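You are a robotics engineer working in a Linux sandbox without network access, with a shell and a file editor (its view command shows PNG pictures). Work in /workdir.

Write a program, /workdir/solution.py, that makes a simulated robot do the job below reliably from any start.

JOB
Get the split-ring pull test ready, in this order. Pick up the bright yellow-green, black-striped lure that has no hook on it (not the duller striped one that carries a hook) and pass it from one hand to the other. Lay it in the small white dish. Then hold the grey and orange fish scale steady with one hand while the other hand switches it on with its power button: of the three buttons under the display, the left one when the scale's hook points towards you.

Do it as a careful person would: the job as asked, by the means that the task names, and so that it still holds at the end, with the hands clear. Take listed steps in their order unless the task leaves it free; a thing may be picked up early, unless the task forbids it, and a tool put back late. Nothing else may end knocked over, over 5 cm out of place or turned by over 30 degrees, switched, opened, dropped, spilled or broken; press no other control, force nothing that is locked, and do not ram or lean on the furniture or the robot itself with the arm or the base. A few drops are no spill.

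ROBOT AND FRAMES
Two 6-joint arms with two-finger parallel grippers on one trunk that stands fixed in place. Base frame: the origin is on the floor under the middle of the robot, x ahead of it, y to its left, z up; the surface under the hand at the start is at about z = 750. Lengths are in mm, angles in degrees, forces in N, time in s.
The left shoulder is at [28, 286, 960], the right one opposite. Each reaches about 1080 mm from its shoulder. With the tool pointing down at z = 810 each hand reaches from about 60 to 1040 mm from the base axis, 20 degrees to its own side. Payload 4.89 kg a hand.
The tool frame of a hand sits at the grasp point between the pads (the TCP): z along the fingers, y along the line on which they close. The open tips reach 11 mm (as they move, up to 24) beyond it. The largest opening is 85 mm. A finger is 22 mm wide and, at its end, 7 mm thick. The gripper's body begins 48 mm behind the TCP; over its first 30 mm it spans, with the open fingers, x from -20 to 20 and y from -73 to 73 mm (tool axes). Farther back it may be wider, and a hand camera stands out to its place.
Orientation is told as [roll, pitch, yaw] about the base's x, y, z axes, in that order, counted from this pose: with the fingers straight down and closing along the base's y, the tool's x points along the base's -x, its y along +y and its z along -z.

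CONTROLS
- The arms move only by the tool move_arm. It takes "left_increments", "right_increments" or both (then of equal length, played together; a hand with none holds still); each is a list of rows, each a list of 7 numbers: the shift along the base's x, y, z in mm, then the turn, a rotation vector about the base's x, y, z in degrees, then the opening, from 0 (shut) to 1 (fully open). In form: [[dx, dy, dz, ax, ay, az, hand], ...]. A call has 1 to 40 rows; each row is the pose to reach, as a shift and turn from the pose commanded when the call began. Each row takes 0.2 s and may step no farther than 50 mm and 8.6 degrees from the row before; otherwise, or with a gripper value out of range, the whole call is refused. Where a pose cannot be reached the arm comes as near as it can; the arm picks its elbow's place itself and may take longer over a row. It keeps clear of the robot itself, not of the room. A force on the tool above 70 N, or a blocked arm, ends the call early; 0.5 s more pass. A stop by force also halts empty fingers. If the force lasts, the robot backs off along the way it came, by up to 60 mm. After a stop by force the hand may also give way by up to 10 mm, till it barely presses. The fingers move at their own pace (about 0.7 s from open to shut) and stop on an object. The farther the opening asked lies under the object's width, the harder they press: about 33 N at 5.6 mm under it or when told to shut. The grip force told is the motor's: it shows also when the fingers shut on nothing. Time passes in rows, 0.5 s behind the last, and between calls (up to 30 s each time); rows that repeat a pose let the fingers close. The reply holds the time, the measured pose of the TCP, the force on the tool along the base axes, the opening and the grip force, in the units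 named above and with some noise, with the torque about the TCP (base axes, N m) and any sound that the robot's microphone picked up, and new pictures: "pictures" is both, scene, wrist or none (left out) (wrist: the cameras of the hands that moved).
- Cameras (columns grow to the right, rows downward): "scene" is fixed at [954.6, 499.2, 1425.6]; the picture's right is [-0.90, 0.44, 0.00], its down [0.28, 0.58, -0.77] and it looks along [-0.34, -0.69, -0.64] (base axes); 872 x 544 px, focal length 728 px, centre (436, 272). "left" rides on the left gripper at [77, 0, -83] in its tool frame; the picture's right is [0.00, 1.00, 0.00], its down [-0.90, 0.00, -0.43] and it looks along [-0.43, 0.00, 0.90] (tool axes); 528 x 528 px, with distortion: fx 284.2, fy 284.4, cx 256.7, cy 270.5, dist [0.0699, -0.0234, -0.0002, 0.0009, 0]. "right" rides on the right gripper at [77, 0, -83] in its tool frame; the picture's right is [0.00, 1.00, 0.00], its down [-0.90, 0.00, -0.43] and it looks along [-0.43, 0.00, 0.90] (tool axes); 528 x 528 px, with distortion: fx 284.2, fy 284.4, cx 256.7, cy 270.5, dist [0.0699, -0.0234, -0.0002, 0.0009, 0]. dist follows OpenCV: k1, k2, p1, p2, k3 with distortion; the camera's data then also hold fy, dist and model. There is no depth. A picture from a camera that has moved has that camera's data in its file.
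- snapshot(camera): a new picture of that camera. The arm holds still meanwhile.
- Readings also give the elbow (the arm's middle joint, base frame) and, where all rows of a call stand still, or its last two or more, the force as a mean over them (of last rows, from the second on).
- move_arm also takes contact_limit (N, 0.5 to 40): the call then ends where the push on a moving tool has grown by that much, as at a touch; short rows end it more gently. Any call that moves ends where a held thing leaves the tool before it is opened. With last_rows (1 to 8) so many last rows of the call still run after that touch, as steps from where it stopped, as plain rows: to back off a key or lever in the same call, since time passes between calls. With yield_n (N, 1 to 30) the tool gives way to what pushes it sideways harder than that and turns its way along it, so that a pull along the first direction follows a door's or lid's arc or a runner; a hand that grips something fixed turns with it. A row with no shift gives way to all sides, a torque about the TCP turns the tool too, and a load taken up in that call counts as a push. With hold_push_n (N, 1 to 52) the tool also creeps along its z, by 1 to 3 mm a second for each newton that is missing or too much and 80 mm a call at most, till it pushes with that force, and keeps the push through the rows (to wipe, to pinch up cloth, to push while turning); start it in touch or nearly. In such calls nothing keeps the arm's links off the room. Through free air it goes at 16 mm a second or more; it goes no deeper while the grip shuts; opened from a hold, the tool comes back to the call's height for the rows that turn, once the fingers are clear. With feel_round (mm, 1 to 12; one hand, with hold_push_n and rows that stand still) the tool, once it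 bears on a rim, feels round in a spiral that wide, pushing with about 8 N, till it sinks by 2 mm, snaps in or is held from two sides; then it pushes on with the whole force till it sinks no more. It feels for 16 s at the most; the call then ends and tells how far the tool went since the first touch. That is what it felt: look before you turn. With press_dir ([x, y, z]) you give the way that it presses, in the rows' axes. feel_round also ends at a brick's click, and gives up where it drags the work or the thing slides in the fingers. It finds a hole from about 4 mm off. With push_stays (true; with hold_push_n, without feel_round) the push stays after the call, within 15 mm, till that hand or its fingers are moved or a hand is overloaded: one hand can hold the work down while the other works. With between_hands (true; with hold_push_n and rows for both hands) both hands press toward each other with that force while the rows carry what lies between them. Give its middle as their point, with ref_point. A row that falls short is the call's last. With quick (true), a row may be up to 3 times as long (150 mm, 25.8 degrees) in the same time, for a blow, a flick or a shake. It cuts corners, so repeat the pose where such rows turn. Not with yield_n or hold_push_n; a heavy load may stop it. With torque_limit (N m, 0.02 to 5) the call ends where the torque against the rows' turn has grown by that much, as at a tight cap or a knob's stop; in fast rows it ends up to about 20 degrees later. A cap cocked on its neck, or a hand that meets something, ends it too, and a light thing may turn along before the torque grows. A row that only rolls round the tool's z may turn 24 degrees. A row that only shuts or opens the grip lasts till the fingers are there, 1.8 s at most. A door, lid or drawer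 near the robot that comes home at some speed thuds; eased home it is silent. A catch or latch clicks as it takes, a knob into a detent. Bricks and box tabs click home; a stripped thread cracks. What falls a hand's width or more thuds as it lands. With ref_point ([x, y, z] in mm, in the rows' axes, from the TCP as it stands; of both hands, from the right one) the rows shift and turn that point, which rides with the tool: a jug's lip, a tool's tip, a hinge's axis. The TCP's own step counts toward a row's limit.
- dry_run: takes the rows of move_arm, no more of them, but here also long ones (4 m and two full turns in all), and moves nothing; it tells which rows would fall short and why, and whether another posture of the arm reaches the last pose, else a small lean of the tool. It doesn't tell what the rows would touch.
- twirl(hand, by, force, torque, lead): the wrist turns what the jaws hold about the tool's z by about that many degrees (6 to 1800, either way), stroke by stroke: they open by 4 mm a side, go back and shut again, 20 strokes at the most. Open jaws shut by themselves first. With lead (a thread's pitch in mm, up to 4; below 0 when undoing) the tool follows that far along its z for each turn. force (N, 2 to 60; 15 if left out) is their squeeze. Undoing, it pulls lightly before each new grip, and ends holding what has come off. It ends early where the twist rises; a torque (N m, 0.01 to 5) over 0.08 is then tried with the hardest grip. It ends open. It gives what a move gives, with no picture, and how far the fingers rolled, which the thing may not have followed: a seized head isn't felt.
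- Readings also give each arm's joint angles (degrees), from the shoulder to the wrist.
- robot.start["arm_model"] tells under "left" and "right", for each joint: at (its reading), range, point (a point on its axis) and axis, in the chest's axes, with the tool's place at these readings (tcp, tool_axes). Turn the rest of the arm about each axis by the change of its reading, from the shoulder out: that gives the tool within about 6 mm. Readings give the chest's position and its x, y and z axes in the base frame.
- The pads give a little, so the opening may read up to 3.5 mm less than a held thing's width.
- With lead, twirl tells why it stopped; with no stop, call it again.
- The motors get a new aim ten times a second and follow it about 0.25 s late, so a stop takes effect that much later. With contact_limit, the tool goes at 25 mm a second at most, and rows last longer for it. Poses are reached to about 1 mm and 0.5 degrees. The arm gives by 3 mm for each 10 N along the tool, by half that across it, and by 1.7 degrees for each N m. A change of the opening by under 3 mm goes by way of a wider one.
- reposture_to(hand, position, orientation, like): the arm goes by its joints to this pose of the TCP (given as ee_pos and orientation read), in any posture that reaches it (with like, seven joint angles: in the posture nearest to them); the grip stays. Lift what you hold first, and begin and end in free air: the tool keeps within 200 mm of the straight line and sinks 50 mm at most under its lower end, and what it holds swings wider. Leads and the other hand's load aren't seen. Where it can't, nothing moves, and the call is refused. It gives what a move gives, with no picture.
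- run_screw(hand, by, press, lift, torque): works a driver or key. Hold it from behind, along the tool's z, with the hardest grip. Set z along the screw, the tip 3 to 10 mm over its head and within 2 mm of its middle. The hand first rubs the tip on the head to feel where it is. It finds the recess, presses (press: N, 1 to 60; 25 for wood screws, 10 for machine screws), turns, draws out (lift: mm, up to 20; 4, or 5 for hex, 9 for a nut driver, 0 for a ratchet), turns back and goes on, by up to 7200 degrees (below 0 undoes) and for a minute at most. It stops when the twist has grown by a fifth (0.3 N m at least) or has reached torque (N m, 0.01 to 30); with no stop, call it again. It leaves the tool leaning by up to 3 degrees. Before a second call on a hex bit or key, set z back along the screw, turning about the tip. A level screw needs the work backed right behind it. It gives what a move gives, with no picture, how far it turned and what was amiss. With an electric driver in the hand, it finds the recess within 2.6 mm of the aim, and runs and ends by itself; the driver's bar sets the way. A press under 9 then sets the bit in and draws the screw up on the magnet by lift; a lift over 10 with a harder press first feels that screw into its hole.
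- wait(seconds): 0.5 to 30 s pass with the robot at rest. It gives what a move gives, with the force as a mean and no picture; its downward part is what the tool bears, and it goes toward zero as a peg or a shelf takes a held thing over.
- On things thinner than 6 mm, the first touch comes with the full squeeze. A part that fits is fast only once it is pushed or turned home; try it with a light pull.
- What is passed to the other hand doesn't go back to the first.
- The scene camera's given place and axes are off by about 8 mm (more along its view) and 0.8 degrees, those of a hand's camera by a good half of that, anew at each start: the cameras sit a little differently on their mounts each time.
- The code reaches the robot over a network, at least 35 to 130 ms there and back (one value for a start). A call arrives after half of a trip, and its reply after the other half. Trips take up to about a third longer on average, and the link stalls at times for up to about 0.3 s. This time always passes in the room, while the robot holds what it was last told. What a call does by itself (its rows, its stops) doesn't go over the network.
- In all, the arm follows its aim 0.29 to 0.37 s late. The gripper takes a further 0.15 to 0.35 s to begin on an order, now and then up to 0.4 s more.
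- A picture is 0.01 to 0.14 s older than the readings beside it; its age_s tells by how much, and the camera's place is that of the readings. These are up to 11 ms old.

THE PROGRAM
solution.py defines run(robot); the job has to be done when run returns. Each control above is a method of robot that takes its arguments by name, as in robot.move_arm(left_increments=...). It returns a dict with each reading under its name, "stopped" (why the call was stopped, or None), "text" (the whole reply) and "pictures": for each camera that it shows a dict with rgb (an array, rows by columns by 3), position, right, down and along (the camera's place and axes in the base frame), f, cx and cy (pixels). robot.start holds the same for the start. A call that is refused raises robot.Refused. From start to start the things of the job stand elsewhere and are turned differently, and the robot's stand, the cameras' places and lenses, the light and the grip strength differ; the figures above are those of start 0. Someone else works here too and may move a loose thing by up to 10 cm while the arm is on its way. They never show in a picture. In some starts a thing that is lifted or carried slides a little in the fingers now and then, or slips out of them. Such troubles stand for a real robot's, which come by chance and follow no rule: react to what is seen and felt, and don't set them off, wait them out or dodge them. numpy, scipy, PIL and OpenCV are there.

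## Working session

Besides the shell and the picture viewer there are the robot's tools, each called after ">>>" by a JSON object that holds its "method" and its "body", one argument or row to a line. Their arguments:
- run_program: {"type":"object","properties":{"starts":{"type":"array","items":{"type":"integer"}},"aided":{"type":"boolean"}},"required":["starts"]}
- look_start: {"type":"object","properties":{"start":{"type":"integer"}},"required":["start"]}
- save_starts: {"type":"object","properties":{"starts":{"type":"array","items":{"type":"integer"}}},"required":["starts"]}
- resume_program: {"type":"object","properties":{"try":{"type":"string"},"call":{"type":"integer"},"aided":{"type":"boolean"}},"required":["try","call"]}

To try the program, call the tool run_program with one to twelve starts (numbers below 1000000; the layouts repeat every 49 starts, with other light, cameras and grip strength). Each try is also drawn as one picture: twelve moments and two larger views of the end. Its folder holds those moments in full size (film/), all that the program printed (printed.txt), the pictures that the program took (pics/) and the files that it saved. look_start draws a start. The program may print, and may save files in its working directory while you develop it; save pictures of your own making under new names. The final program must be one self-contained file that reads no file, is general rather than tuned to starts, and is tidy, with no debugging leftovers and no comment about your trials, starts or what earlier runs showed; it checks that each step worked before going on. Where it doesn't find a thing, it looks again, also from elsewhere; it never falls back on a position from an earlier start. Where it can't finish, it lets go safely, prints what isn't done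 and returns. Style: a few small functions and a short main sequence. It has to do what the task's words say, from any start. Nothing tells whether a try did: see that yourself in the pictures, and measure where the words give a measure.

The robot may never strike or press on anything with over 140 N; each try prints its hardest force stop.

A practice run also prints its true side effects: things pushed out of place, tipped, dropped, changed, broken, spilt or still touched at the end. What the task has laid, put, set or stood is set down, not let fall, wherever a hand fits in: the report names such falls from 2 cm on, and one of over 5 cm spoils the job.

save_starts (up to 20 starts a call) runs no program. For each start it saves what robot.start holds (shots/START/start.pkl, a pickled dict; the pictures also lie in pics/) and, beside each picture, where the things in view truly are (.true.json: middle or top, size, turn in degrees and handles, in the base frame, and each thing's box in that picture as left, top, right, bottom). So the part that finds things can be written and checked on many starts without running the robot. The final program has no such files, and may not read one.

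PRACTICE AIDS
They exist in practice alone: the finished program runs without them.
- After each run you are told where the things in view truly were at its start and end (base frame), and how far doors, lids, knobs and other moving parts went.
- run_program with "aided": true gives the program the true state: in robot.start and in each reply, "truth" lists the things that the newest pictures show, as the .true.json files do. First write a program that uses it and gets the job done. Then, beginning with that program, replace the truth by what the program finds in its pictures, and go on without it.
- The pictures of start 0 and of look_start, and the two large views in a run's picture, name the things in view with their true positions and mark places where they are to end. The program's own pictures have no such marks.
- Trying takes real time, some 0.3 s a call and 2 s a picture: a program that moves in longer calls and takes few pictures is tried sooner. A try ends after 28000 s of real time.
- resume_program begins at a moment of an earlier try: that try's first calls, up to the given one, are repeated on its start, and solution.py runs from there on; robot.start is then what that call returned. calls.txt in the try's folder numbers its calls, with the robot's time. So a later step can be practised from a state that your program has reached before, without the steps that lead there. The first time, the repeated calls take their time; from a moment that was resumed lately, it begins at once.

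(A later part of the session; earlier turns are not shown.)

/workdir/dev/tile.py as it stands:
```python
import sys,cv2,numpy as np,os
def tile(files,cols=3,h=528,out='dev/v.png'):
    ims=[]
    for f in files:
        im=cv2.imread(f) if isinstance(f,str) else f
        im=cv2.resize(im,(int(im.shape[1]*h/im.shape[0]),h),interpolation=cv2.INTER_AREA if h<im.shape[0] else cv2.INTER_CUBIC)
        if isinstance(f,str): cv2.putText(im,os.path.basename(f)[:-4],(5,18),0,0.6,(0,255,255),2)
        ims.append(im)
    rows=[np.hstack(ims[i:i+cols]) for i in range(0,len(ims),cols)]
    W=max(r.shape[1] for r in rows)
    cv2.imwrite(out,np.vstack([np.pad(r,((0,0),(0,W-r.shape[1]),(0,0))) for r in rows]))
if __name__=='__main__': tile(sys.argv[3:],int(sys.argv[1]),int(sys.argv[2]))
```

>>> {"method": "run_program", "body": {
  "starts": [996,6437,19966,47898,113266,245176,378163,441082,588377,735673,852098,984987]
}}

```text
start 996: the program ran to its end; ended at 126 s after 63 calls; force stops 0; side effects: none; picture: runs/018_start996/film.png
truly, at the start (base frame, mm): lime lure middle [643.0, 287.0, 756.0], turned 129.0 degrees; trinket dish middle [582.0, -90.0, 762.0], turned -175.0 degrees; fish scale middle [990.0, 16.0, 764.0], turned -101.0 degrees; scale power button middle [987.0, 34.0, 780.0], slid to -0.0 (shut 0.0, open 2.0); treble hook middle [900.0, 196.0, 757.0], turned 170.0 degrees; treble hook middle [908.0, 146.0, 757.0], turned 175.0 degrees; shad lure middle [934.0, 181.0, 757.0], turned -99.0 degrees
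truly, at the end (base frame, mm): lime lure middle [578.0, -88.0, 768.0], turned 1.0 degrees; trinket dish middle [580.0, -89.0, 762.0], turned -174.0 degrees; fish scale middle [990.0, 16.0, 764.0], turned -101.0 degrees; scale power button middle [987.0, 34.0, 780.0], slid to -0.0 (shut 0.0, open 2.0); treble hook middle [900.0, 196.0, 757.0], turned 170.0 degrees; treble hook middle [908.0, 146.0, 757.0], turned 175.0 degrees; shad lure middle [934.0, 181.0, 757.0], turned -99.0 degrees; scale hook middle [868.0, 39.0, 757.0], turned to 1.5 degrees (shut -100.0, open 100.0)
truly, parts that move: scale power button slides from 0 (shut) to 2 (open) mm: -0 at the start, -0 to 1.4 on the way, -0 at the end; scale hook turns from -100 (shut) to 100 (open) degrees: -0.1 at the start, -0.1 to 2.3 on the way, 1.5 at the end; battery lid turns from 0 (shut) to 120 (open) degrees: -0 at the start, -0 to -0 on the way, -0 at the end; link pack lid turns from 0 (shut) to 170 (open) degrees: -0 at the start, -0 to -0 on the way, -0 at the end; scale unit button slides from 0 (shut) to 2 (open) mm: -0 at the start, -0 to -0 on the way, -0 at the end; scale zero button slides from 0 (shut) to 2 (open) mm: -0 at the start, -0 to -0 on the way, -0 at the end; scroll wheel turns from 0 (shut) to 360 (open) degrees: 0 at the start, 0 to 0 on the way, 0 at the end; laptop lid turns from 0 (shut) to 108 (open) degrees: -0 at the start, -0 to -0 on the way, -0 at the end
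Done.

start 6437: the program ran to its end; ended at 118 s after 63 calls; force stops 0; side effects: none; picture: runs/018_start6437/film.png
truly, at the start (base frame, mm): lime lure middle [601.0, 166.0, 756.0], turned -54.0 degrees; trinket dish middle [604.0, -222.0, 762.0], turned -32.0 degrees; fish scale middle [1005.0, -35.0, 764.0], turned -91.0 degrees; scale power button middle [998.0, -18.0, 780.0], slid to -0.0 (shut 0.0, open 2.0); treble hook middle [950.0, 196.0, 757.0], turned 170.0 degrees; treble hook middle [958.0, 146.0, 757.0], turned 175.0 degrees
truly, at the end (base frame, mm): lime lure middle [601.0, -221.0, 768.0], turned 0.0 degrees; trinket dish middle [603.0, -222.0, 762.0], turned -32.0 degrees; fish scale middle [1005.0, -35.0, 764.0], turned -91.0 degrees; scale power button middle [999.0, -18.0, 780.0], slid to -0.0 (shut 0.0, open 2.0); treble hook middle [950.0, 196.0, 757.0], turned 170.0 degrees; charging cord middle [960.0, 515.0, 755.0]; treble hook middle [958.0, 146.0, 757.0], turned 175.0 degrees
truly, parts that move: scale power button slides from 0 (shut) to 2 (open) mm: -0 at the start, -0 to 1.3 on the way, -0 at the end; scale hook turns from -100 (shut) to 100 (open) degrees: -0.1 at the start, -1 to -0.1 on the way, -0.1 at the end; battery lid turns from 0 (shut) to 120 (open) degrees: -0 at the start, -0 to -0 on the way, -0 at the end; scale zero button slides from 0 (shut) to 2 (open) mm: -0 at the start, -0 to -0 on the way, -0 at the end; scale unit button slides from 0 (shut) to 2 (open) mm: -0 at the start, -0 to -0 on the way, -0 at the end; link pack lid turns from 0 (shut) to 170 (open) degrees: -0 at the start, -0 to -0 on the way, -0 at the end; scroll wheel turns from 0 (shut) to 360 (open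) degrees: 0 at the start, 0 to 0 on the way, 0 at the end; scale ring turns from -100 (shut) to 100 (open) degrees: 15.1 at the start, 15 to 15.1 on the way, 15.1 at the end
Done.

start 19966: the program ran to its end; ended at 133 s after 63 calls; force stops 0; side effects: none; picture: runs/018_start19966/film.png
truly, at the start (base frame, mm): lime lure middle [705.0, 271.0, 756.0], turned 148.0 degrees; trinket dish middle [601.0, 15.0, 762.0], turned 72.0 degrees; fish scale middle [1005.0, -35.0, 764.0], turned -91.0 degrees; scale power button middle [998.0, -18.0, 780.0], slid to -0.0 (shut 0.0, open 2.0); treble hook middle [950.0, 196.0, 757.0], turned 170.0 degrees; treble hook middle [958.0, 146.0, 757.0], turned 175.0 degrees; shad lure middle [984.0, 181.0, 757.0], turned -99.0 degrees; scale hook middle [881.0, -33.0, 757.0], turned to -0.1 degrees (shut -100.0, open 100.0); charging cord middle [960.0, 515.0, 755.0]
truly, at the end (base frame, mm): lime lure middle [599.0, 19.0, 768.0], turned 2.0 degrees; trinket dish middle [600.0, 15.0, 762.0], turned 72.0 degrees; fish scale middle [1006.0, -34.0, 764.0], turned -91.0 degrees; scale power button middle [999.0, -17.0, 780.0], slid to -0.0 (shut 0.0, open 2.0); charging cord middle [960.0, 515.0, 755.0]
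truly, parts that move: scale power button slides from 0 (shut) to 2 (open) mm: -0 at the start, -0 to 1.5 on the way, -0 at the end; scale hook turns from -100 (shut) to 100 (open) degrees: -0.1 at the start, -0.1 to 2 on the way, 1.9 at the end; link pack lid turns from 0 (shut) to 170 (open) degrees: -0 at the start, -0 to -0 on the way, -0 at the end; battery lid turns from 0 (shut) to 120 (open) degrees: -0 at the start, -0 to -0 on the way, -0 at the end; scale unit button slides from 0 (shut) to 2 (open) mm: -0 at the start, -0 to -0 on the way, -0 at the end; scale zero button slides from 0 (shut) to 2 (open) mm: -0 at the start, -0 to -0 on the way, -0 at the end; scroll wheel turns from 0 (shut) to 360 (open) degrees: 0 at the start, 0 to 0 on the way, 0 at the end; scale ring turns from -100 (shut) to 100 (open) degrees: 15.1 at the start, 15 to 15.1 on the way, 15.1 at the end
Done.

start 47898: the program ran to its end; ended at 125 s after 63 calls; force stops 0; side effects: none; picture: runs/018_start47898/film.png
truly, at the start (base frame, mm): lime lure middle [682.0, 102.0, 756.0], turned 23.0 degrees; trinket dish middle [717.0, -356.0, 762.0], turned -74.0 degrees; fish scale middle [1005.0, -35.0, 764.0], turned -91.0 degrees; scale power button middle [999.0, -17.0, 780.0], slid to -0.0 (shut 0.0, open 2.0); scale hook middle [881.0, -33.0, 757.0], turned to -0.1 degrees (shut -100.0, open 100.0); treble hook middle [950.0, 196.0, 757.0], turned 170.0 degrees
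truly, at the end (base frame, mm): lime lure middle [716.0, -354.0, 768.0], turned -1.0 degrees; trinket dish middle [716.0, -356.0, 762.0], turned -74.0 degrees; fish scale middle [1005.0, -34.0, 764.0], turned -90.0 degrees; scale power button middle [999.0, -17.0, 780.0], slid to -0.0 (shut 0.0, open 2.0); treble hook middle [950.0, 196.0, 757.0], turned 170.0 degrees; charging cord middle [960.0, 515.0, 755.0]; treble hook middle [958.0, 146.0, 757.0], turned 175.0 degrees
truly, parts that move: scale power button slides from 0 (shut) to 2 (open) mm: -0 at the start, -0 to 1.5 on the way, -0 at the end; scale hook turns from -100 (shut) to 100 (open) degrees: -0.1 at the start, -1.2 to 0.1 on the way, 0.1 at the end; battery lid turns from 0 (shut) to 120 (open) degrees: -0 at the start, -0 to -0 on the way, -0 at the end; scale zero button slides from 0 (shut) to 2 (open) mm: -0 at the start, -0 to -0 on the way, -0 at the end; scale unit button slides from 0 (shut) to 2 (open) mm: -0 at the start, -0 to -0 on the way, -0 at the end; link pack lid turns from 0 (shut) to 170 (open) degrees: -0 at the start, -0 to -0 on the way, -0 at the end; scale ring turns from -100 (shut) to 100 (open) degrees: 15.1 at the start, 15 to 15.1 on the way, 15.1 at the end; load stem slides from -1 (shut) to 6 (open) mm: -0 at the start, -0 to -0 on the way, -0 at the end
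Done.

start 113266: the program ran to its end; ended at 126 s after 63 calls; force stops 0; side effects: none; picture: runs/018_start113266/film.png
truly, at the start (base frame, mm): lime lure middle [611.0, -28.0, 756.0], turned 123.0 degrees; trinket dish middle [741.0, -17.0, 762.0], turned 97.0 degrees; fish scale middle [955.0, -35.0, 764.0], turned -91.0 degrees; scale power button middle [948.0, -18.0, 780.0], slid to -0.0 (shut 0.0, open 2.0); treble hook middle [908.0, 146.0, 757.0], turned 175.0 degrees; scale hook middle [831.0, -33.0, 757.0], turned to -0.1 degrees (shut -100.0, open 100.0)
truly, at the end (base frame, mm): lime lure middle [741.0, -16.0, 768.0], turned -1.0 degrees; trinket dish middle [740.0, -17.0, 762.0], turned 97.0 degrees; fish scale middle [954.0, -36.0, 764.0], turned -91.0 degrees; scale power button middle [948.0, -19.0, 780.0], slid to -0.0 (shut 0.0, open 2.0)
truly, parts that move: scale power button slides from 0 (shut) to 2 (open) mm: -0 at the start, -0 to 1.3 on the way, -0 at the end; scale hook turns from -100 (shut) to 100 (open) degrees: -0.1 at the start, -0.1 to 3.1 on the way, 0.5 at the end; battery lid turns from 0 (shut) to 120 (open) degrees: -0 at the start, -0 to -0 on the way, -0 at the end; scale zero button slides from 0 (shut) to 2 (open) mm: -0 at the start, -0 to -0 on the way, -0 at the end; scale unit button slides from 0 (shut) to 2 (open) mm: -0 at the start, -0 to -0 on the way, -0 at the end; scroll wheel turns from 0 (shut) to 360 (open) degrees: 0 at the start, 0 to 0 on the way, 0 at the end; battery lid catch turns from 0 (shut) to 30 (open) degrees: -0 at the start, -0 to -0 on the way, -0 at the end; link pack lid turns from 0 (shut) to 170 (open) degrees: -0 at the start, -0 to -0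 on the way, -0 at the end
Done.

start 245176: the program ran to its end; ended at 118 s after 61 calls; force stops 0; side effects: none; picture: runs/018_start245176/film.png
truly, at the start (base frame, mm): lime lure middle [748.0, 130.0, 756.0], turned 141.0 degrees; trinket dish middle [601.0, -256.0, 762.0], turned 170.0 degrees; fish scale middle [955.0, -85.0, 764.0], turned -91.0 degrees; scale power button middle [948.0, -68.0, 780.0], slid to -0.0 (shut 0.0, open 2.0); treble hook middle [900.0, 146.0, 757.0], turned 170.0 degrees; treble hook middle [908.0, 96.0, 757.0], turned 175.0 degrees; shad lure middle [934.0, 131.0, 757.0], turned -99.0 degrees
truly, at the end (base frame, mm): lime lure middle [600.0, -257.0, 768.0], turned 0.0 degrees; trinket dish middle [600.0, -256.0, 762.0], turned 170.0 degrees; fish scale middle [955.0, -86.0, 764.0], turned -91.0 degrees; scale power button middle [949.0, -68.0, 780.0], slid to -0.0 (shut 0.0, open 2.0); charging cord middle [910.0, 465.0, 755.0]; treble hook middle [900.0, 146.0, 757.0], turned 170.0 degrees; earphone lead middle [992.0, 326.0, 751.0]; treble hook middle [908.0, 96.0, 757.0], turned 175.0 degrees; shad lure middle [934.0, 131.0, 757.0], turned -99.0 degrees; scale hook middle [831.0, -84.0, 757.0], turned to -0.8 degrees (shut -100.0, open 100.0)
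truly, parts that move: scale power button slides from 0 (shut) to 2 (open) mm: -0 at the start, -0 to 1.4 on the way, -0 at the end; scale hook turns from -100 (shut) to 100 (open) degrees: -0.1 at the start, -0.8 to 0.5 on the way, -0.8 at the end; battery lid turns from 0 (shut) to 120 (open) degrees: -0 at the start, -0 to -0 on the way, -0 at the end; link pack lid turns from 0 (shut) to 170 (open) degrees: -0 at the start, -0 to -0 on the way, -0 at the end; scale zero button slides from 0 (shut) to 2 (open) mm: -0 at the start, -0 to -0 on the way, -0 at the end; scale unit button slides from 0 (shut) to 2 (open) mm: -0 at the start, -0 to -0 on the way, -0 at the end; scroll wheel turns from 0 (shut) to 360 (open) degrees: 0 at the start, 0 to 0 on the way, 0 at the end; load stem slides from -1 (shut) to 6 (open) mm: -0 at the start, -0 to -0 on the way, -0 at the end
Done.

start 378163: the program ran to its end; ended at 118 s after 63 calls; force stops 0; side effects: none; picture: runs/018_start378163/film.png
truly, at the start (base frame, mm): lime lure middle [682.0, -32.0, 756.0], turned 103.0 degrees; trinket dish middle [566.0, -149.0, 762.0], turned 144.0 degrees; fish scale middle [905.0, -85.0, 764.0], turned -91.0 degrees; scale power button middle [899.0, -67.0, 780.0], slid to -0.0 (shut 0.0, open 2.0); treble hook middle [850.0, 146.0, 757.0], turned 170.0 degrees; lamp shade middle [1014.0, 399.0, 999.0], turned to -0.0 degrees (shut -35.0, open 50.0); treble hook middle [858.0, 96.0, 757.0], turned 175.0 degrees; shad lure middle [884.0, 131.0, 757.0], turned -99.0 degrees; charging cord middle [860.0, 465.0, 755.0]; earphone lead middle [942.0, 326.0, 751.0]; mouse pad middle [959.0, -244.0, 751.0], turned -90.0 degrees; pliers middle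 [993.0, -602.0, 758.0], turned -82.0 degrees; perch lure middle [971.0, 216.0, 757.0], turned -81.0 degrees; scale hook middle [781.0, -83.0, 757.0], turned to -0.1 degrees (shut -100.0, open 100.0)
truly, at the end (base frame, mm): lime lure middle [564.0, -149.0, 768.0], turned 1.0 degrees; trinket dish middle [565.0, -149.0, 762.0], turned 144.0 degrees; fish scale middle [905.0, -86.0, 764.0], turned -90.0 degrees; scale power button middle [899.0, -68.0, 780.0], slid to -0.0 (shut 0.0, open 2.0); charging cord middle [860.0, 465.0, 755.0]; earphone lead middle [942.0, 326.0, 751.0]; earbud middle [935.0, 437.0, 756.0], turned 125.0 degrees; shad lure middle [884.0, 131.0, 757.0], turned -99.0 degrees; left earbud cord middle [956.0, 379.0, 753.0]; treble hook middle [858.0, 96.0, 757.0], turned 175.0 degrees; laptop charger middle [525.0, 740.0, 800.0], turned -90.0 degrees; scale hook middle [781.0, -84.0, 757.0], turned to -1.5 degrees (shut -100.0, open 100.0); lamp shade middle [1014.0, 399.0, 999.0], turned to -0.0 degrees (shut -35.0, open 50.0); micro usb plug middle [974.0, 454.0, 754.0], turned 80.0 degrees; battery lid catch middle [836.0, -100.0, 778.0], turned to -0.0 degrees (shut 0.0, open 30.0); scale ring middle [808.0, -85.0, 764.0], turned to 15.1 degrees (shut -100.0, open 100.0)
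truly, parts that move: scale power button slides from 0 (shut) to 2 (open) mm: -0 at the start, -0 to 1.4 on the way, -0 at the end; lamp shade turns from -35 (shut) to 50 (open) degrees: -0 at the start, -0 to -0 on the way, -0 at the end; scale hook turns from -100 (shut) to 100 (open) degrees: -0.1 at the start, -1.5 to -0.1 on the way, -1.5 at the end; load stem slides from -1 (shut) to 6 (open) mm: -0 at the start, -0 to -0 on the way, -0 at the end; battery lid turns from 0 (shut) to 120 (open) degrees: -0 at the start, -0 to -0 on the way, -0 at the end; scale zero button slides from 0 (shut) to 2 (open) mm: -0 at the start, -0 to -0 on the way, -0 at the end; scale unit button slides from 0 (shut) to 2 (open) mm: -0 at the start, -0 to -0 on the way, -0 at the end; link pack lid turns from 0 (shut) to 170 (open) degrees: -0 at the start, -0 to -0 on the way, -0 at the end
Done.

start 441082: the program ran to its end; ended at 129 s after 63 calls; force stops 0; side effects: none; picture: runs/018_start441082/film.png
truly, at the start (base frame, mm): lime lure middle [763.0, 198.0, 756.0], turned -96.0 degrees; trinket dish middle [685.0, -121.0, 762.0], turned -108.0 degrees; fish scale middle [1005.0, -35.0, 764.0], turned -91.0 degrees; scale power button middle [998.0, -18.0, 780.0], slid to -0.0 (shut 0.0, open 2.0); treble hook middle [950.0, 196.0, 757.0], turned 170.0 degrees; treble hook middle [958.0, 146.0, 757.0], turned 175.0 degrees; scale hook middle [881.0, -33.0, 757.0], turned to -0.1 degrees (shut -100.0, open 100.0); shad lure middle [984.0, 181.0, 757.0], turned -99.0 degrees
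truly, at the end (base frame, mm): lime lure middle [682.0, -122.0, 768.0], turned -1.0 degrees; trinket dish middle [684.0, -121.0, 762.0], turned -107.0 degrees; fish scale middle [1005.0, -35.0, 764.0], turned -90.0 degrees; scale power button middle [999.0, -17.0, 780.0], slid to -0.0 (shut 0.0, open 2.0); treble hook middle [950.0, 196.0, 757.0], turned 170.0 degrees; charging cord middle [960.0, 515.0, 755.0]; treble hook middle [958.0, 146.0, 757.0], turned 175.0 degrees
truly, parts that move: scale power button slides from 0 (shut) to 2 (open) mm: -0 at the start, -0 to 1.5 on the way, -0 at the end; scale hook turns from -100 (shut) to 100 (open) degrees: -0.1 at the start, -1 to -0.1 on the way, -0.6 at the end; battery lid turns from 0 (shut) to 120 (open) degrees: -0 at the start, -0 to -0 on the way, -0 at the end; link pack lid turns from 0 (shut) to 170 (open) degrees: -0 at the start, -0 to -0 on the way, -0 at the end; scale zero button slides from 0 (shut) to 2 (open) mm: -0 at the start, -0 to -0 on the way, -0 at the end; scale unit button slides from 0 (shut) to 2 (open) mm: -0 at the start, -0 to -0 on the way, -0 at the end; scroll wheel turns from 0 (shut) to 360 (open) degrees: 0 at the start, 0 to 0 on the way, 0 at the end; scale ring turns from -100 (shut) to 100 (open) degrees: 15.1 at the start, 15.1 to 15.4 on the way, 15.1 at the end
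Done.

start 588377: the program ran to its end; ended at 116 s after 59 calls; force stops 0; side effects: none; picture: runs/018_start588377/film.png
truly, at the start (base frame, mm): lime lure middle [750.0, 174.0, 756.0], turned 116.0 degrees; trinket dish middle [654.0, -366.0, 762.0], turned -177.0 degrees; fish scale middle [955.0, -35.0, 764.0], turned -91.0 degrees; scale power button middle [948.0, -18.0, 780.0], slid to -0.0 (shut 0.0, open 2.0); scale hook middle [831.0, -33.0, 757.0], turned to -0.1 degrees (shut -100.0, open 100.0); battery lid middle [900.0, -35.0, 778.0], turned to -0.0 degrees (shut 0.0, open 120.0); scale unit button middle [948.0, -53.0, 780.0], slid to -0.0 (shut 0.0, open 2.0)
truly, at the end (base frame, mm): lime lure middle [652.0, -364.0, 768.0], turned 1.0 degrees; trinket dish middle [653.0, -366.0, 762.0], turned -176.0 degrees; fish scale middle [954.0, -35.0, 764.0], turned -91.0 degrees; scale power button middle [948.0, -18.0, 780.0], slid to -0.0 (shut 0.0, open 2.0); treble hook middle [900.0, 196.0, 757.0], turned 170.0 degrees; treble hook middle [908.0, 146.0, 757.0], turned 175.0 degrees; shad lure middle [934.0, 181.0, 757.0], turned -99.0 degrees; earphone lead middle [992.0, 376.0, 751.0]
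truly, parts that move: scale power button slides from 0 (shut) to 2 (open) mm: -0 at the start, -0 to 1.4 on the way, -0 at the end; scale hook turns from -100 (shut) to 100 (open) degrees: -0.1 at the start, -0.1 to 1.6 on the way, 1.2 at the end; battery lid turns from 0 (shut) to 120 (open) degrees: -0 at the start, -0 to -0 on the way, -0 at the end; scale unit button slides from 0 (shut) to 2 (open) mm: -0 at the start, -0 to -0 on the way, -0 at the end; link pack lid turns from 0 (shut) to 170 (open) degrees: -0 at the start, -0 to -0 on the way, -0 at the end; scale zero button slides from 0 (shut) to 2 (open) mm: -0 at the start, -0 to -0 on the way, -0 at the end; scroll wheel turns from 0 (shut) to 360 (open) degrees: 0 at the start, 0 to 0 on the way, 0 at the end; scale ring turns from -100 (shut) to 100 (open) degrees: 15.1 at the start, 14.3 to 15.1 on the way, 15.1 at the end
Done.

start 735673: the program ran to its end; ended at 125 s after 63 calls; force stops 0; side effects: none; picture: runs/018_start735673/film.png
truly, at the start (base frame, mm): lime lure middle [480.0, 317.0, 756.0], turned 58.0 degrees; trinket dish middle [586.0, -29.0, 762.0], turned -42.0 degrees; fish scale middle [905.0, 15.0, 764.0], turned -91.0 degrees; scale power button middle [899.0, 32.0, 780.0], slid to -0.0 (shut 0.0, open 2.0); treble hook middle [850.0, 246.0, 757.0], turned 170.0 degrees; scale hook middle [781.0, 17.0, 757.0], turned to -0.1 degrees (shut -100.0, open 100.0); treble hook middle [858.0, 196.0, 757.0], turned 175.0 degrees; scale ring middle [807.0, 16.0, 764.0], turned to 15.1 degrees (shut -100.0, open 100.0); battery lid catch middle [836.0, 1.0, 778.0], turned to -0.0 degrees (shut 0.0, open 30.0); shad lure middle [884.0, 231.0,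 757.0], turned -99.0 degrees; load stem middle [818.0, 16.0, 764.0], slid to -0.0 (shut -1.0, open 6.0); battery lid middle [850.0, 15.0, 778.0], turned to -0.0 degrees (shut 0.0, open 120.0); charging cord middle [860.0, 565.0, 755.0]; earphone lead middle [942.0, 426.0, 751.0]; scale unit button middle [898.0, -3.0, 780.0], slid to -0.0 (shut 0.0, open 2.0); scale zero button middle [898.0, 15.0, 780.0], slid to -0.0 (shut 0.0, open 2.0)
truly, at the end (base frame, mm): lime lure middle [584.0, -29.0, 768.0], turned -1.0 degrees; trinket dish middle [585.0, -29.0, 762.0], turned -42.0 degrees; fish scale middle [907.0, 15.0, 764.0], turned -91.0 degrees; scale power button middle [900.0, 32.0, 780.0], slid to -0.0 (shut 0.0, open 2.0); shad lure middle [884.0, 231.0, 757.0], turned -99.0 degrees; charging cord middle [860.0, 565.0, 755.0]; earphone lead middle [942.0, 426.0, 751.0]; perch lure middle [971.0, 316.0, 757.0], turned -81.0 degrees; small link pack middle [917.0, 165.0, 754.0], turned -77.0 degrees; scale hook middle [782.0, 17.0, 757.0], turned to 0.6 degrees (shut -100.0, open 100.0); left earbud cord middle [956.0, 479.0, 753.0]; earbud middle [935.0, 537.0, 756.0], turned 125.0 degrees; scale ring middle [809.0, 16.0, 764.0], turned to 15.1 degrees (shut -100.0, open 100.0); pliers middle [992.0, -502.0, 758.0], turned -82.0 degrees; link pack lid middle [953.0, 170.0, 760.0], turned to -0.0 degrees (shut 0.0, open 170.0); load stem middle [820.0, 16.0, 764.0], slid to 0.0 (shut -1.0, open 6.0)
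truly, parts that move: scale power button slides from 0 (shut) to 2 (open) mm: -0 at the start, -0 to 1.4 on the way, -0 at the end; scale hook turns from -100 (shut) to 100 (open) degrees: -0.1 at the start, -0.1 to 3.2 on the way, 0.6 at the end; scale ring turns from -100 (shut) to 100 (open) degrees: 15.1 at the start, 15.1 to 15.7 on the way, 15.1 at the end; battery lid catch turns from 0 (shut) to 30 (open) degrees: -0 at the start, -0 to -0 on the way, -0 at the end; load stem slides from -1 (shut) to 6 (open) mm: -0 at the start, -0 to -0 on the way, 0 at the end; battery lid turns from 0 (shut) to 120 (open) degrees: -0 at the start, -0 to -0 on the way, -0 at the end; scale unit button slides from 0 (shut) to 2 (open) mm: -0 at the start, -0 to -0 on the way, -0 at the end; scale zero button slides from 0 (shut) to 2 (open) mm: -0 at the start, -0 to -0 on the way, -0 at the end
Done.

start 852098: the program ran to its end; ended at 123 s after 63 calls; force stops 0; side effects: none; picture: runs/018_start852098/film.png
truly, at the start (base frame, mm): lime lure middle [787.0, -82.0, 756.0], turned 81.0 degrees; trinket dish middle [664.0, -323.0, 762.0], turned 90.0 degrees; fish scale middle [1005.0, -85.0, 764.0], turned -91.0 degrees; scale power button middle [998.0, -68.0, 780.0], slid to -0.0 (shut 0.0, open 2.0)
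truly, at the end (base frame, mm): lime lure middle [665.0, -323.0, 768.0], turned -3.0 degrees; trinket dish middle [663.0, -323.0, 762.0], turned 90.0 degrees; fish scale middle [1005.0, -84.0, 764.0], turned -91.0 degrees; scale power button middle [999.0, -67.0, 780.0], slid to -0.0 (shut 0.0, open 2.0)
truly, parts that move: scale power button slides from 0 (shut) to 2 (open) mm: -0 at the start, -0 to 1.5 on the way, -0 at the end; scale hook turns from -100 (shut) to 100 (open) degrees: -0.1 at the start, -0.1 to 4.1 on the way, 3.9 at the end; battery lid turns from 0 (shut) to 120 (open) degrees: -0 at the start, -0 to -0 on the way, -0 at the end; scale zero button slides from 0 (shut) to 2 (open) mm: -0 at the start, -0 to -0 on the way, -0 at the end; scale unit button slides from 0 (shut) to 2 (open) mm: -0 at the start, -0 to -0 on the way, -0 at the end; link pack lid turns from 0 (shut) to 170 (open) degrees: -0 at the start, -0 to -0 on the way, -0 at the end; scroll wheel turns from 0 (shut) to 360 (open) degrees: 0 at the start, 0 to 0 on the way, 0 at the end; scale ring turns from -100 (shut) to 100 (open) degrees: 15.1 at the start, 15.1 to 15.1 on the way, 15.1 at the end
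Done.

start 984987: the program ran to its end; ended at 128 s after 63 calls; force stops 0; side effects: none; picture: runs/018_start984987/film.png
truly, at the start (base frame, mm): lime lure middle [512.0, 56.0, 756.0], turned -149.0 degrees; trinket dish middle [522.0, -123.0, 762.0], turned -153.0 degrees; fish scale middle [905.0, 15.0, 764.0], turned -91.0 degrees; scale power button middle [899.0, 33.0, 780.0], slid to -0.0 (shut 0.0, open 2.0); treble hook middle [850.0, 246.0, 757.0], turned 170.0 degrees; treble hook middle [858.0, 196.0, 757.0], turned 175.0 degrees; shad lure middle [884.0, 231.0, 757.0], turned -99.0 degrees; pliers middle [993.0, -502.0, 758.0], turned -82.0 degrees; mouse pad middle [959.0, -144.0, 751.0], turned -90.0 degrees; scale hook middle [781.0, 17.0, 757.0], turned to -0.1 degrees (shut -100.0, open 100.0); lamp shade middle [1014.0, 499.0, 999.0], turned to -0.0 degrees (shut -35.0, open 50.0); small link pack middle [917.0, 166.0, 754.0], turned -77.0 degrees; earphone lead middle [942.0, 426.0, 751.0]; tackle box catch middle [1052.0, -490.0, 779.0], turned to -0.0 degrees (shut 0.0, open 30.0); charging cord middle [860.0, 565.0, 755.0]; computer mouse middle [978.0, -123.0, 771.0], turned -80.0 degrees
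truly, at the end (base frame, mm): lime lure middle [517.0, -126.0, 768.0], turned 3.0 degrees; trinket dish middle [520.0, -122.0, 762.0], turned -153.0 degrees; fish scale middle [905.0, 15.0, 764.0], turned -90.0 degrees; scale power button middle [898.0, 33.0, 780.0], slid to -0.0 (shut 0.0, open 2.0); treble hook middle [858.0, 196.0, 757.0], turned 175.0 degrees; shad lure middle [884.0, 231.0, 757.0], turned -99.0 degrees; charging cord middle [860.0, 565.0, 755.0]; earphone lead middle [942.0, 426.0, 751.0]; perch lure middle [971.0, 316.0, 757.0], turned -81.0 degrees; small link pack middle [917.0, 166.0, 754.0], turned -77.0 degrees; left earbud cord middle [956.0, 479.0, 753.0]; scale hook middle [781.0, 17.0, 757.0], turned to -0.6 degrees (shut -100.0, open 100.0); earbud middle [935.0, 537.0, 756.0], turned 125.0 degrees; pliers middle [993.0, -502.0, 758.0], turned -82.0 degrees; scale ring middle [807.0, 16.0, 764.0], turned to 15.1 degrees (shut -100.0, open 100.0); treble hook middle [979.0, 251.0, 758.0], turned -88.0 degrees
truly, parts that move: scale power button slides from 0 (shut) to 2 (open) mm: -0 at the start, -0 to 1.4 on the way, -0 at the end; scale hook turns from -100 (shut) to 100 (open) degrees: -0.1 at the start, -0.6 to -0.1 on the way, -0.6 at the end; lamp shade turns from -35 (shut) to 50 (open) degrees: -0 at the start, -0 to -0 on the way, -0 at the end; tackle box catch turns from 0 (shut) to 30 (open) degrees: -0 at the start, -0 to -0 on the way, -0 at the end; battery lid turns from 0 (shut) to 120 (open) degrees: -0 at the start, -0 to -0 on the way, -0 at the end; scale zero button slides from 0 (shut) to 2 (open) mm: -0 at the start, -0 to -0 on the way, -0 at the end; scale unit button slides from 0 (shut) to 2 (open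) mm: -0 at the start, -0 to -0 on the way, -0 at the end; scroll wheel turns from 0 (shut) to 360 (open) degrees: 0 at the start, 0 to 0 on the way, 0 at the end
Done.
```

```bash
cd /workdir && cmp solution.py dev/clean.py && echo same && wc solution.py && python3 dev/ends.py 018 && cat dev/ends.py
```

```text
same
  587  3183 25450 solution.py
import sys,glob,cv2; sys.path.insert(0,'dev')
from tile import tile
ims=[]
D=sorted(sum([glob.glob(f'runs/{a}*') for a in sys.argv[1:]],[]))
for d in D:
    f=sorted(glob.glob(d+'/pics/*_right.png'))[-1]; im=cv2.imread(f)[30:330,110:410].copy(); cv2.putText(im,d.split('start')[1],(4,24),0,.9,(255,255,0),2); ims.append(im)
    f=sorted(glob.glob(d+'/pics/*_left.png'))[-1]; im=cv2.imread(f)[100:400,20:320].copy(); ims.append(im)
tile(ims,8,150)
```

```bash
cd /workdir && cat solution.py | head -420
```

```text
"""Get the split-ring pull test ready.

The left hand picks up the hookless lure and passes it to the right, which lays it in the dish.
The right hand then holds the scale while the left presses its power button.
Lengths are in mm and angles in degrees; a pose is (place, axes), with the tool's axes as columns.
"""
from collections import namedtuple

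import cv2
import numpy as np
from scipy.spatial.transform import Rotation

TABLE = 750.0
UP = np.array([0.0, 0.0, 1.0])
DOWN = np.diag([-1.0, 1.0, -1.0])
SIDE = {"left": 1, "right": -1}
OPEN = 85.0
READY = {"left": np.array([600.0, 350.0, 930.0]), "right": np.array([600.0, -420.0, 930.0])}
MEETING = np.array([670.0, -20.0, 900.0])
WORK_AREA = (np.array([780.0, -20.0, TABLE]), 480)

# A hand camera's nominal place and its right, down and along axes, in the tool frame.
MOUNT = np.array([77.0, 0.0, -83.0])
LENS = np.array([[0.0, 1.0, 0.0], [-0.9025, 0.0, -0.4306], [-0.4306, 0.0, 0.9025]])
# The outline of an open pad as that camera sees it: from, to, outward direction, number of samples.
PAD_EDGES = [((10.2, 44, 9.5), (10.2, 48, 9.5), (0, 0, 1), 12),
             ((6, 42.5, 9.5), (-6, 42.5, 9.5), (0, -1, 0), 8),
             ((-10.2, 42.5, 5), (-10.2, 42.5, -17), (0, -1, 0), 12),
             ((10.2, 49.7, 7), (10.2, 49.7, 3), (0, 1, 0), 4)]

# The lure's middle is its belly eye; the hands grip on either side of it, counted towards the head.
LURE_NOSE, LURE_WIDTH, LURE_HALF_THICKNESS = 27.0, 19.0, 6.5
LURE_GRIP = {"left": -17.0, "right": 17.0}
LURE_GAPS = (8, 30)
DISH_RADIUS, DISH_RIM = 55.0, TABLE + 24
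# The scale's frame has x pointing away from the hook and its origin in the middle of the face.
SCALE_FACE, SCALE_WIDTH = TABLE + 30.5, 72.0
SCALE_GRIP = np.array([-72.0, 0.0, -13.5])
SCALE_GAPS = (SCALE_WIDTH - 5, SCALE_WIDTH + 5)
DISPLAY = np.array([33.8, 0.0, 0.0])
POWER_BUTTON = np.array([-6.5, 17.5, 0.8])

Thing = namedtuple("Thing", "middle yaw")


class Setback(Exception):
    """A step did not go as it should."""


def require(condition, complaint):
    if not condition:
        raise Setback(complaint)


# Geometry

def turn(*vector):
    return Rotation.from_rotvec(vector, degrees=True).as_matrix()


def wrap(angle):
    return (angle + 180) % 360 - 180


def heading(vector):
    return np.degrees(np.arctan2(vector[1], vector[0]))


def point_on(thing, offset):
    return thing.middle + turn(0, 0, thing.yaw) @ offset


def aim(yaw=0.0, tilt=0.0, roll=0.0):
    """Tool axes with the fingers tilted from straight down towards the heading yaw."""
    return turn(0, 0, yaw) @ turn(0, -tilt, 0) @ DOWN @ turn(0, 0, roll)


def tip(gap):
    """How far the fingertips reach beyond the TCP at this opening."""
    return np.sqrt(57.15 ** 2 - (gap / 2 - 6) ** 2) - 32.8


def posture(hand, place, axes):
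    """The arm's spare reach, its heading and the roll of its wrist in this pose."""
    side = SIDE[hand]
    wrist = place - 242 * axes[:, 2] - [60, 420 * side, 960]
    bearing = heading(wrist) + side * np.degrees(np.arcsin(134 / np.hypot(*wrist[:2])))
    hinge = turn(0, 0, bearing)[:, 1]
    link = np.cross(axes[:, 2], hinge)
    link /= np.linalg.norm(link)
    return 817 - np.linalg.norm(wrist - 100 * link + 134 * side * hinge), bearing, heading(-link @ axes)


def coordinates(hand, place, axes):
    """Place, swing from the vertical and unwrapped yaw: lines in these keep the wrist off its stops."""
    across = np.cross(-UP, axes[:, 2])
    swing = across / max(np.linalg.norm(across), 1e-9) * np.degrees(np.arccos(np.clip(-axes[2, 2], -1, 1)))
    yaw = heading((turn(*swing).T @ axes @ DOWN)[:, 0])
    _, bearing, roll = posture(hand, place, axes)
    return np.r_[place, swing, bearing + roll + wrap(yaw - bearing - roll)]


def from_above(hand, target, yaw):
    """The pose with the fingertips at the target, as upright and as near to this yaw as the arm allows."""
    for lean in range(0, 35, 3):
        _, bearing, roll = posture(hand, target, aim(yaw))
        axes = aim(bearing, lean, -np.clip(roll, -171, 171))
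        place = target - tip(LURE_WIDTH) * axes[:, 2]
        if posture(hand, place + 60 * UP, axes)[0] > 8:
            return place, axes
    raise Setback(f"the place is out of the {hand} hand's reach")


def shifted(pose, shift):
    return pose[0] + shift, pose[1]


# Pictures

def placed(picture, position, axes):
    """A hand camera's picture, told where the camera was and how the tool was turned."""
    right, down, along = LENS @ axes.T
    return dict(picture, position=position, right=right, down=down, along=along)


def colours(picture, points):
    """What the picture shows at a two-dimensional array of points."""
    axes = np.c_[picture["right"], picture["down"], picture["along"]]
    x, y, z = np.moveaxis((points - picture["position"]) @ axes, -1, 0)
    x, y = np.clip([x, y] / np.maximum(z, 1e-3), -2, 2)
    k1, k2, p1, p2, k3 = picture.get("dist", np.zeros(5))
    r = np.minimum(x * x + y * y, 2.5)
    gain = 1 + r * (k1 + r * (k2 + r * k3))
    x, y = x * gain + 2 * p1 * x * y + p2 * (r + 2 * x * x), y * gain + 2 * p2 * x * y + p1 * (r + 2 * y * y)
    column, row = picture["cx"] + picture["f"] * x, picture["cy"] + picture.get("fy", picture["f"]) * y
    return cv2.remap(np.float32(picture["rgb"]), np.float32(column), np.float32(row), cv2.INTER_LINEAR)


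def grid(middle, length, width, step, axes=np.eye(3)):
    u, v = np.mgrid[-length:length + step / 2:step, -width:width + step / 2:step]
    return middle + np.dstack([u, v]) @ axes[:, :2].T


def find_mount(pictures):
    """Where a hand's camera truly sits, from the outline of the open pads against the wood."""
    edges = [(point * [1, side, 1], np.multiply(outward, [1, side, 1])) for side in (-1, 1)
             for start, end, outward, count in PAD_EDGES for point in np.linspace(start, end, count)]
    points, outward = np.moveaxis(np.array(edges), 1, 0)
    wood = np.mean([np.sqrt(np.float32(picture["rgb"])) @ [1, 0, -0.8] for picture in pictures], axis=0)
    view = placed(dict(pictures[0], rgb=cv2.GaussianBlur(wood, (0, 0), 1)), np.zeros(3), np.eye(3))
    mount = MOUNT
    for span, step in ((15, 1.0), (3, 0.2)):
        mounts = mount + np.mgrid[-span:span:step, -span:span:step, -span:span:step].reshape(3, -1).T
        seen = points - mounts[:, None]
        contrast = colours(view, seen + 0.9 * outward) - colours(view, seen - 0.9 * outward)
        mount = mounts[np.clip(contrast, -1, 4).mean(1).argmax()]
    return mount


def find_dish(picture, near, span):
    """The best circle of the rim's size that is white inside and not outside."""
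    points = grid(np.r_[near[:2], DISH_RIM], span + 60, span + 60, 2)
    rgb = cv2.GaussianBlur(colours(picture, points), (0, 0), 0.7)
    white = rgb.min(2) / (rgb.max(2) + 25)
    votes = []
    for angle in np.arange(0, 360, 7.5):
        inside, outside = (np.roll(white, np.int32(np.round(turn(0, 0, angle)[:2, 0] * radius / 2)), (0, 1))
                           for radius in (DISH_RADIUS - 5, DISH_RADIUS + 5))
        votes.append(np.clip((inside - outside) / 0.3, 0, 1))
    scores = cv2.GaussianBlur(np.mean(votes, axis=0), (0, 0), 1)
    return Thing(points.reshape(-1, 3)[scores.argmax()], 0.0) if scores.max() > 0.62 else None


def lime(rgb):
    """How strongly each point is yellow-green: above zero on the lure, below it on the wood."""
    red, green, blue = np.moveaxis(cv2.GaussianBlur(rgb, (0, 0), 0.7), -1, 0)
    return np.minimum(green - 0.75 * red, green - 1.7 * blue) / (green + 25)


def best_patch(mask, core):
    """The filled outline of the part of a mask with most core points, bridging the lure's stripes."""
    joined = cv2.morphologyEx(np.uint8(mask), cv2.MORPH_CLOSE, cv2.getStructuringElement(cv2.MORPH_ELLIPSE, (11, 11)))
    patches = [cv2.fillConvexPoly(np.zeros_like(joined), cv2.convexHull(part), 1) > 0
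               for part in cv2.findContours(joined, cv2.RETR_EXTERNAL, cv2.CHAIN_APPROX_SIMPLE)[0]
               if cv2.contourArea(part) > 50 and cv2.minEnclosingCircle(part)[1] < 50]
    patch = max(patches, key=lambda patch: core[patch].sum(), default=None)
    return patch if patches and core[patch].sum() >= 12 else None


def lure_from(points, mask, core):
    """The lure's middle and the heading of its head, which is the thicker end of the patch."""
    patch = best_patch(mask, core)
    if patch is None:
        return None
    centre = points[patch].mean(0)
    body = points[patch] - centre
    axis = np.linalg.svd(body, full_matrices=False)[2][0]
    axis = -axis if np.sum((body @ axis) ** 3) > 0 else axis
    return Thing(centre + ((body @ axis).max() - LURE_NOSE) * axis, heading(axis))


def find_lure_in_dish(picture, dish):
    """In the white dish any strong colour is the lure, which may lie with its orange belly up."""
    points = grid(dish.middle - 5 * UP, DISH_RADIUS, DISH_RADIUS, 1)
    rgb = colours(picture, points)
    inside = np.linalg.norm(points - dish.middle, axis=2) < DISH_RADIUS - 8
    return lure_from(points, inside & (rgb[..., :2].max(2) > 1.8 * rgb[..., 2] + 12), inside)


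def find_lure(picture, near, span):
    """The bright lime lure; the hooked one is darker than the table around it."""
    dish = find_dish(picture, near, span)
    lure = dish and find_lure_in_dish(picture, dish)
    if lure:
        return lure
    points = grid(np.r_[near[:2], TABLE + LURE_HALF_THICKNESS], span, span, 1)
    rgb = colours(picture, points)
    bright = rgb[..., 1] > 0.8 * cv2.blur(rgb[..., 1], (61, 61))
    return lure_from(points, lime(rgb) > 0.05, bright & (lime(rgb) > 0.21))


def find_held_nose(pictures, expected, axes):
    """Where the rays of both hand cameras to the held lure's nose meet, or None."""
    points = grid(expected, 70, 20, 1, axes)
    rays = []
    for picture in pictures:
        green = lime(colours(picture, points)) > 0.08
        patch = best_patch(green, green)
        if patch is None:
            return None
        rays.append(points[patch][-1] - picture["position"])
    first, second = (picture["position"] for picture in pictures)
    return first + rays[0] * np.linalg.lstsq(np.c_[rays[0], -rays[1]], second - first, rcond=None)[0][0]


def detail(image, step):
    """An image, sampled every step mm, less its broad shading."""
    return np.float32(image - cv2.blur(image, (int(20 / step) + 1,) * 2))


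def scale_face(step):
    """A drawing of the display in its bezel and of the three buttons, centred on the display."""
    points = grid(DISPLAY, 54, 28, step)

    def patch(middle, half_length, half_width):
        return np.clip(([half_length, half_width] - abs(points - middle)[..., :2]) / step + 0.5, 0, 1).prod(2)

    buttons = sum(patch(POWER_BUTTON * [1, column, 1], 6.5, 7) for column in (-1, 0, 1))
    return detail(4 * buttons + 4 * patch(DISPLAY, 16, 18.3) - patch(DISPLAY, 20, 22.3), step)[:int(80 / step)]


def match_face(picture, near, span, yaws, step):
    face, matches = scale_face(step), []
    for yaw in yaws:
        points = grid(np.r_[near[:2], SCALE_FACE], span + 54, span + 28, step, turn(0, 0, yaw))
        # A faint chequer keeps featureless areas from correlating.
        image = detail(np.sqrt(colours(picture, points)[..., 1] + 10), step) + np.indices(points.shape[:2]).sum(0) % 2
        _, score, _, (column, row) = cv2.minMaxLoc(cv2.matchTemplate(np.float32(image), face, cv2.TM_CCOEFF_NORMED))
        matches.append((score, Thing(points[row + int(54 / step), column + int(28 / step)], wrap(yaw))))
    return max(matches, key=lambda match: match[0])


def find_scale(picture, near, span):
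    _, display = match_face(picture, near, span, range(0, 360, 6), 2)
    score, display = match_face(picture, display.middle, 6, display.yaw + np.arange(-6, 6.1, 0.5), 0.5)
    return Thing(point_on(display, -DISPLAY), display.yaw) if score > 0.48 else None


def display_is_on(picture, scale):
    """Whether dark figures show in both lines of the display."""
    lines = [colours(picture, grid(point_on(scale, DISPLAY + [offset, 0, 0]), 4, 14, 0.5, turn(0, 0, scale.yaw)))
             for offset in (-8, 8)]
    return all(np.percentile(line[..., 1], 10) < 0.75 * np.percentile(line[..., 1], 90) for line in lines)


# The robot

class Rig:
    """The robot with its latest readings, its cameras' true mounts and what its hands were told to do."""

    def __init__(self, robot):
        self.robot, self.readings = robot, robot.start
        self.overview = robot.start["pictures"]["scene"]
        self.opening = dict.fromkeys(SIDE, OPEN)
        self.mount = dict.fromkeys(SIDE, MOUNT)
        self.lure_grip = LURE_GRIP["right"]

    def pose(self, hand):
        turned = Rotation.from_euler("xyz", self.readings[f"{hand}_orientation"], degrees=True)
        return np.array(self.readings[f"{hand}_ee_pos"], float), turned.as_matrix() @ DOWN

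    def gap(self, hand):
        return self.readings[f"{hand}_finger_gap"]

    def holds(self, hand, gaps=LURE_GAPS):
        return self.opening[hand] == 0 and gaps[0] < self.gap(hand) < gaps[1]

    def send(self, rows, pictures="none", **options):
        increments = {f"{hand}_increments": [[*map(float, row), self.opening[hand] / OPEN] for row in rows[hand]]
                      for hand in rows}
        try:
            self.readings = self.robot.move_arm(**increments, pictures=pictures, **options)
        except self.robot.Refused:
            self.readings = self.robot.wait(seconds=0.5)
            raise
        return self.readings["stopped"]

    def rows_to(self, hand, way):
        place, axes = self.pose(hand)
        turns = Rotation.from_matrix([turn(*point[3:6]) @ aim(point[6]) @ axes.T for point in way])
        return np.c_[way[:, :3] - place, turns.as_rotvec(degrees=True)]

    def travel(self, goals, step=40, **options):
        """Move hands together to their poses; returns why they stopped early, if they did."""
        starts = {hand: coordinates(hand, *self.pose(hand)) for hand in goals}
        changes = {hand: coordinates(hand, *goals[hand]) - starts[hand] for hand in goals}
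        count = 1 + int(max(max(np.linalg.norm(change[:3]) / step, (np.linalg.norm(change[3:6]) + abs(change[6])) / 8)
                            for change in changes.values()))
        for shares in np.array_split(np.arange(1, count + 1) / count, (count - 1) // 40 + 1):
            rows = {hand: self.rows_to(hand, starts[hand] + np.outer(shares, changes[hand])) for hand in goals}
            if self.send(rows, **options):
                break
        return self.readings["stopped"]

    def move(self, goals, **options):
        """Travel through what should be free air, and check the arrival."""
        stopped = self.travel(goals, **options)
        require(not stopped, stopped)
        for hand, (place, _) in goals.items():
            require(np.linalg.norm(self.pose(hand)[0] - place) < 6, f"the {hand} hand fell short")

    def shift(self, hand, shift, **options):
        return self.travel({hand: shifted(self.pose(hand), shift)}, **options)

    def grip(self, hand, opening):
        self.opening[hand] = opening
        self.send({hand: np.zeros((4, 6))})

    def seize(self, hand, gaps):
        """Shut the hand, and open it again unless it meets something of the right width."""
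        opening = self.opening[hand]
        self.grip(hand, 0)
        if not self.holds(hand, gaps):
            self.grip(hand, opening)
            raise Setback(f"the {hand} hand got no hold")

    def look(self, hand):
        self.send({hand: np.zeros((1, 6))}, pictures="wrist")
        place, axes = self.pose(hand)
        return placed(self.readings["pictures"][hand], place + axes @ self.mount[hand], axes)


def calibrate(rig):
    rig.move({hand: (READY[hand], aim()) for hand in SIDE})
    for hand in SIDE:
        rig.mount[hand] = find_mount([rig.robot.start["pictures"][hand], rig.look(hand)])


def withdraw(rig):
    """Back both hands out along their fingers, park them and take a new overview."""
    rig.travel({hand: shifted(rig.pose(hand), -60 * rig.pose(hand)[1][:, 2]) for hand in SIDE})
    rig.travel({hand: (READY[hand], aim()) for hand in SIDE})
    rig.overview = rig.robot.snapshot(camera="scene")["pictures"]["scene"]


def search(rig, hand, find, name):
    """Find a thing roughly in the overview, or else by passing the hand's camera over the table."""
    thing = find(rig.overview, *WORK_AREA)
    for x, y in ((580, 330), (580, 130), (580, -60), (750, -60), (750, 130), (750, 330)):
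        if not thing:
            rig.move({hand: (np.array([x, SIDE[hand] * y, TABLE + 230]), aim())})
            thing = find(rig.look(hand), *WORK_AREA)
    require(thing, f"the {name} is nowhere to be seen")
    return thing


def agree(thing, other, distance=3, angle=5):
    return other and np.linalg.norm(thing.middle - other.middle) < distance and abs(wrap(thing.yaw - other.yaw)) < angle


def home_in(rig, hand, find, thing, goals_for, **options):
    """Move to the poses that a thing calls for and look again, until it is seen where it was taken to be."""
    for _ in range(5):
        rig.move(goals_for(thing), **options)
        picture = rig.look(hand)
        believed, thing = thing, find(picture, thing.middle, 150)
        require(thing, f"the {hand} camera does not show what it came for")
        if agree(believed, thing):
            return thing, picture
    raise Setback(f"the {hand} camera's views do not agree")


# The lure

def pick_up(rig, hand):
    """In the dish, the fingers only get deep enough if they open less and go for the lure's middle."""
    def grip_pose(lure):
        return from_above(hand, point_on(lure, [rig.lure_grip, 0, -LURE_HALF_THICKNESS]), lure.yaw + 180)

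    def on_table(lure):
        return lure.middle[2] < TABLE + LURE_HALF_THICKNESS + 1

    def hover(lure):
        rig.opening[hand], rig.lure_grip = (42, LURE_GRIP[hand]) if on_table(lure) else (32, 0)
        return {hand: shifted(grip_pose(lure), 65 * UP)}

    lure, _ = home_in(rig, hand, find_lure, search(rig, hand, find_lure, "lure"), hover)
    rig.move({hand: shifted(grip_pose(lure), 8 * UP)}, contact_limit=5)
    rig.shift(hand, -16 * UP, step=2, contact_limit=3)
    # The fingertips advance as they close.
    rig.shift(hand, (tip(LURE_WIDTH) - tip(rig.opening[hand]) + 1) * UP)
    if on_table(lure):
        require(agree(lure, find_lure(rig.look(hand), lure.middle, 100), 6, 15), "the lure is not between the fingers")
    rig.seize(hand, LURE_GAPS)
    rig.shift(hand, 50 * UP)
    require(rig.holds(hand), "the lure did not come up")


def put_down(rig, hand, target):
    """Lower the held lure until it touches what lies under the target."""
```

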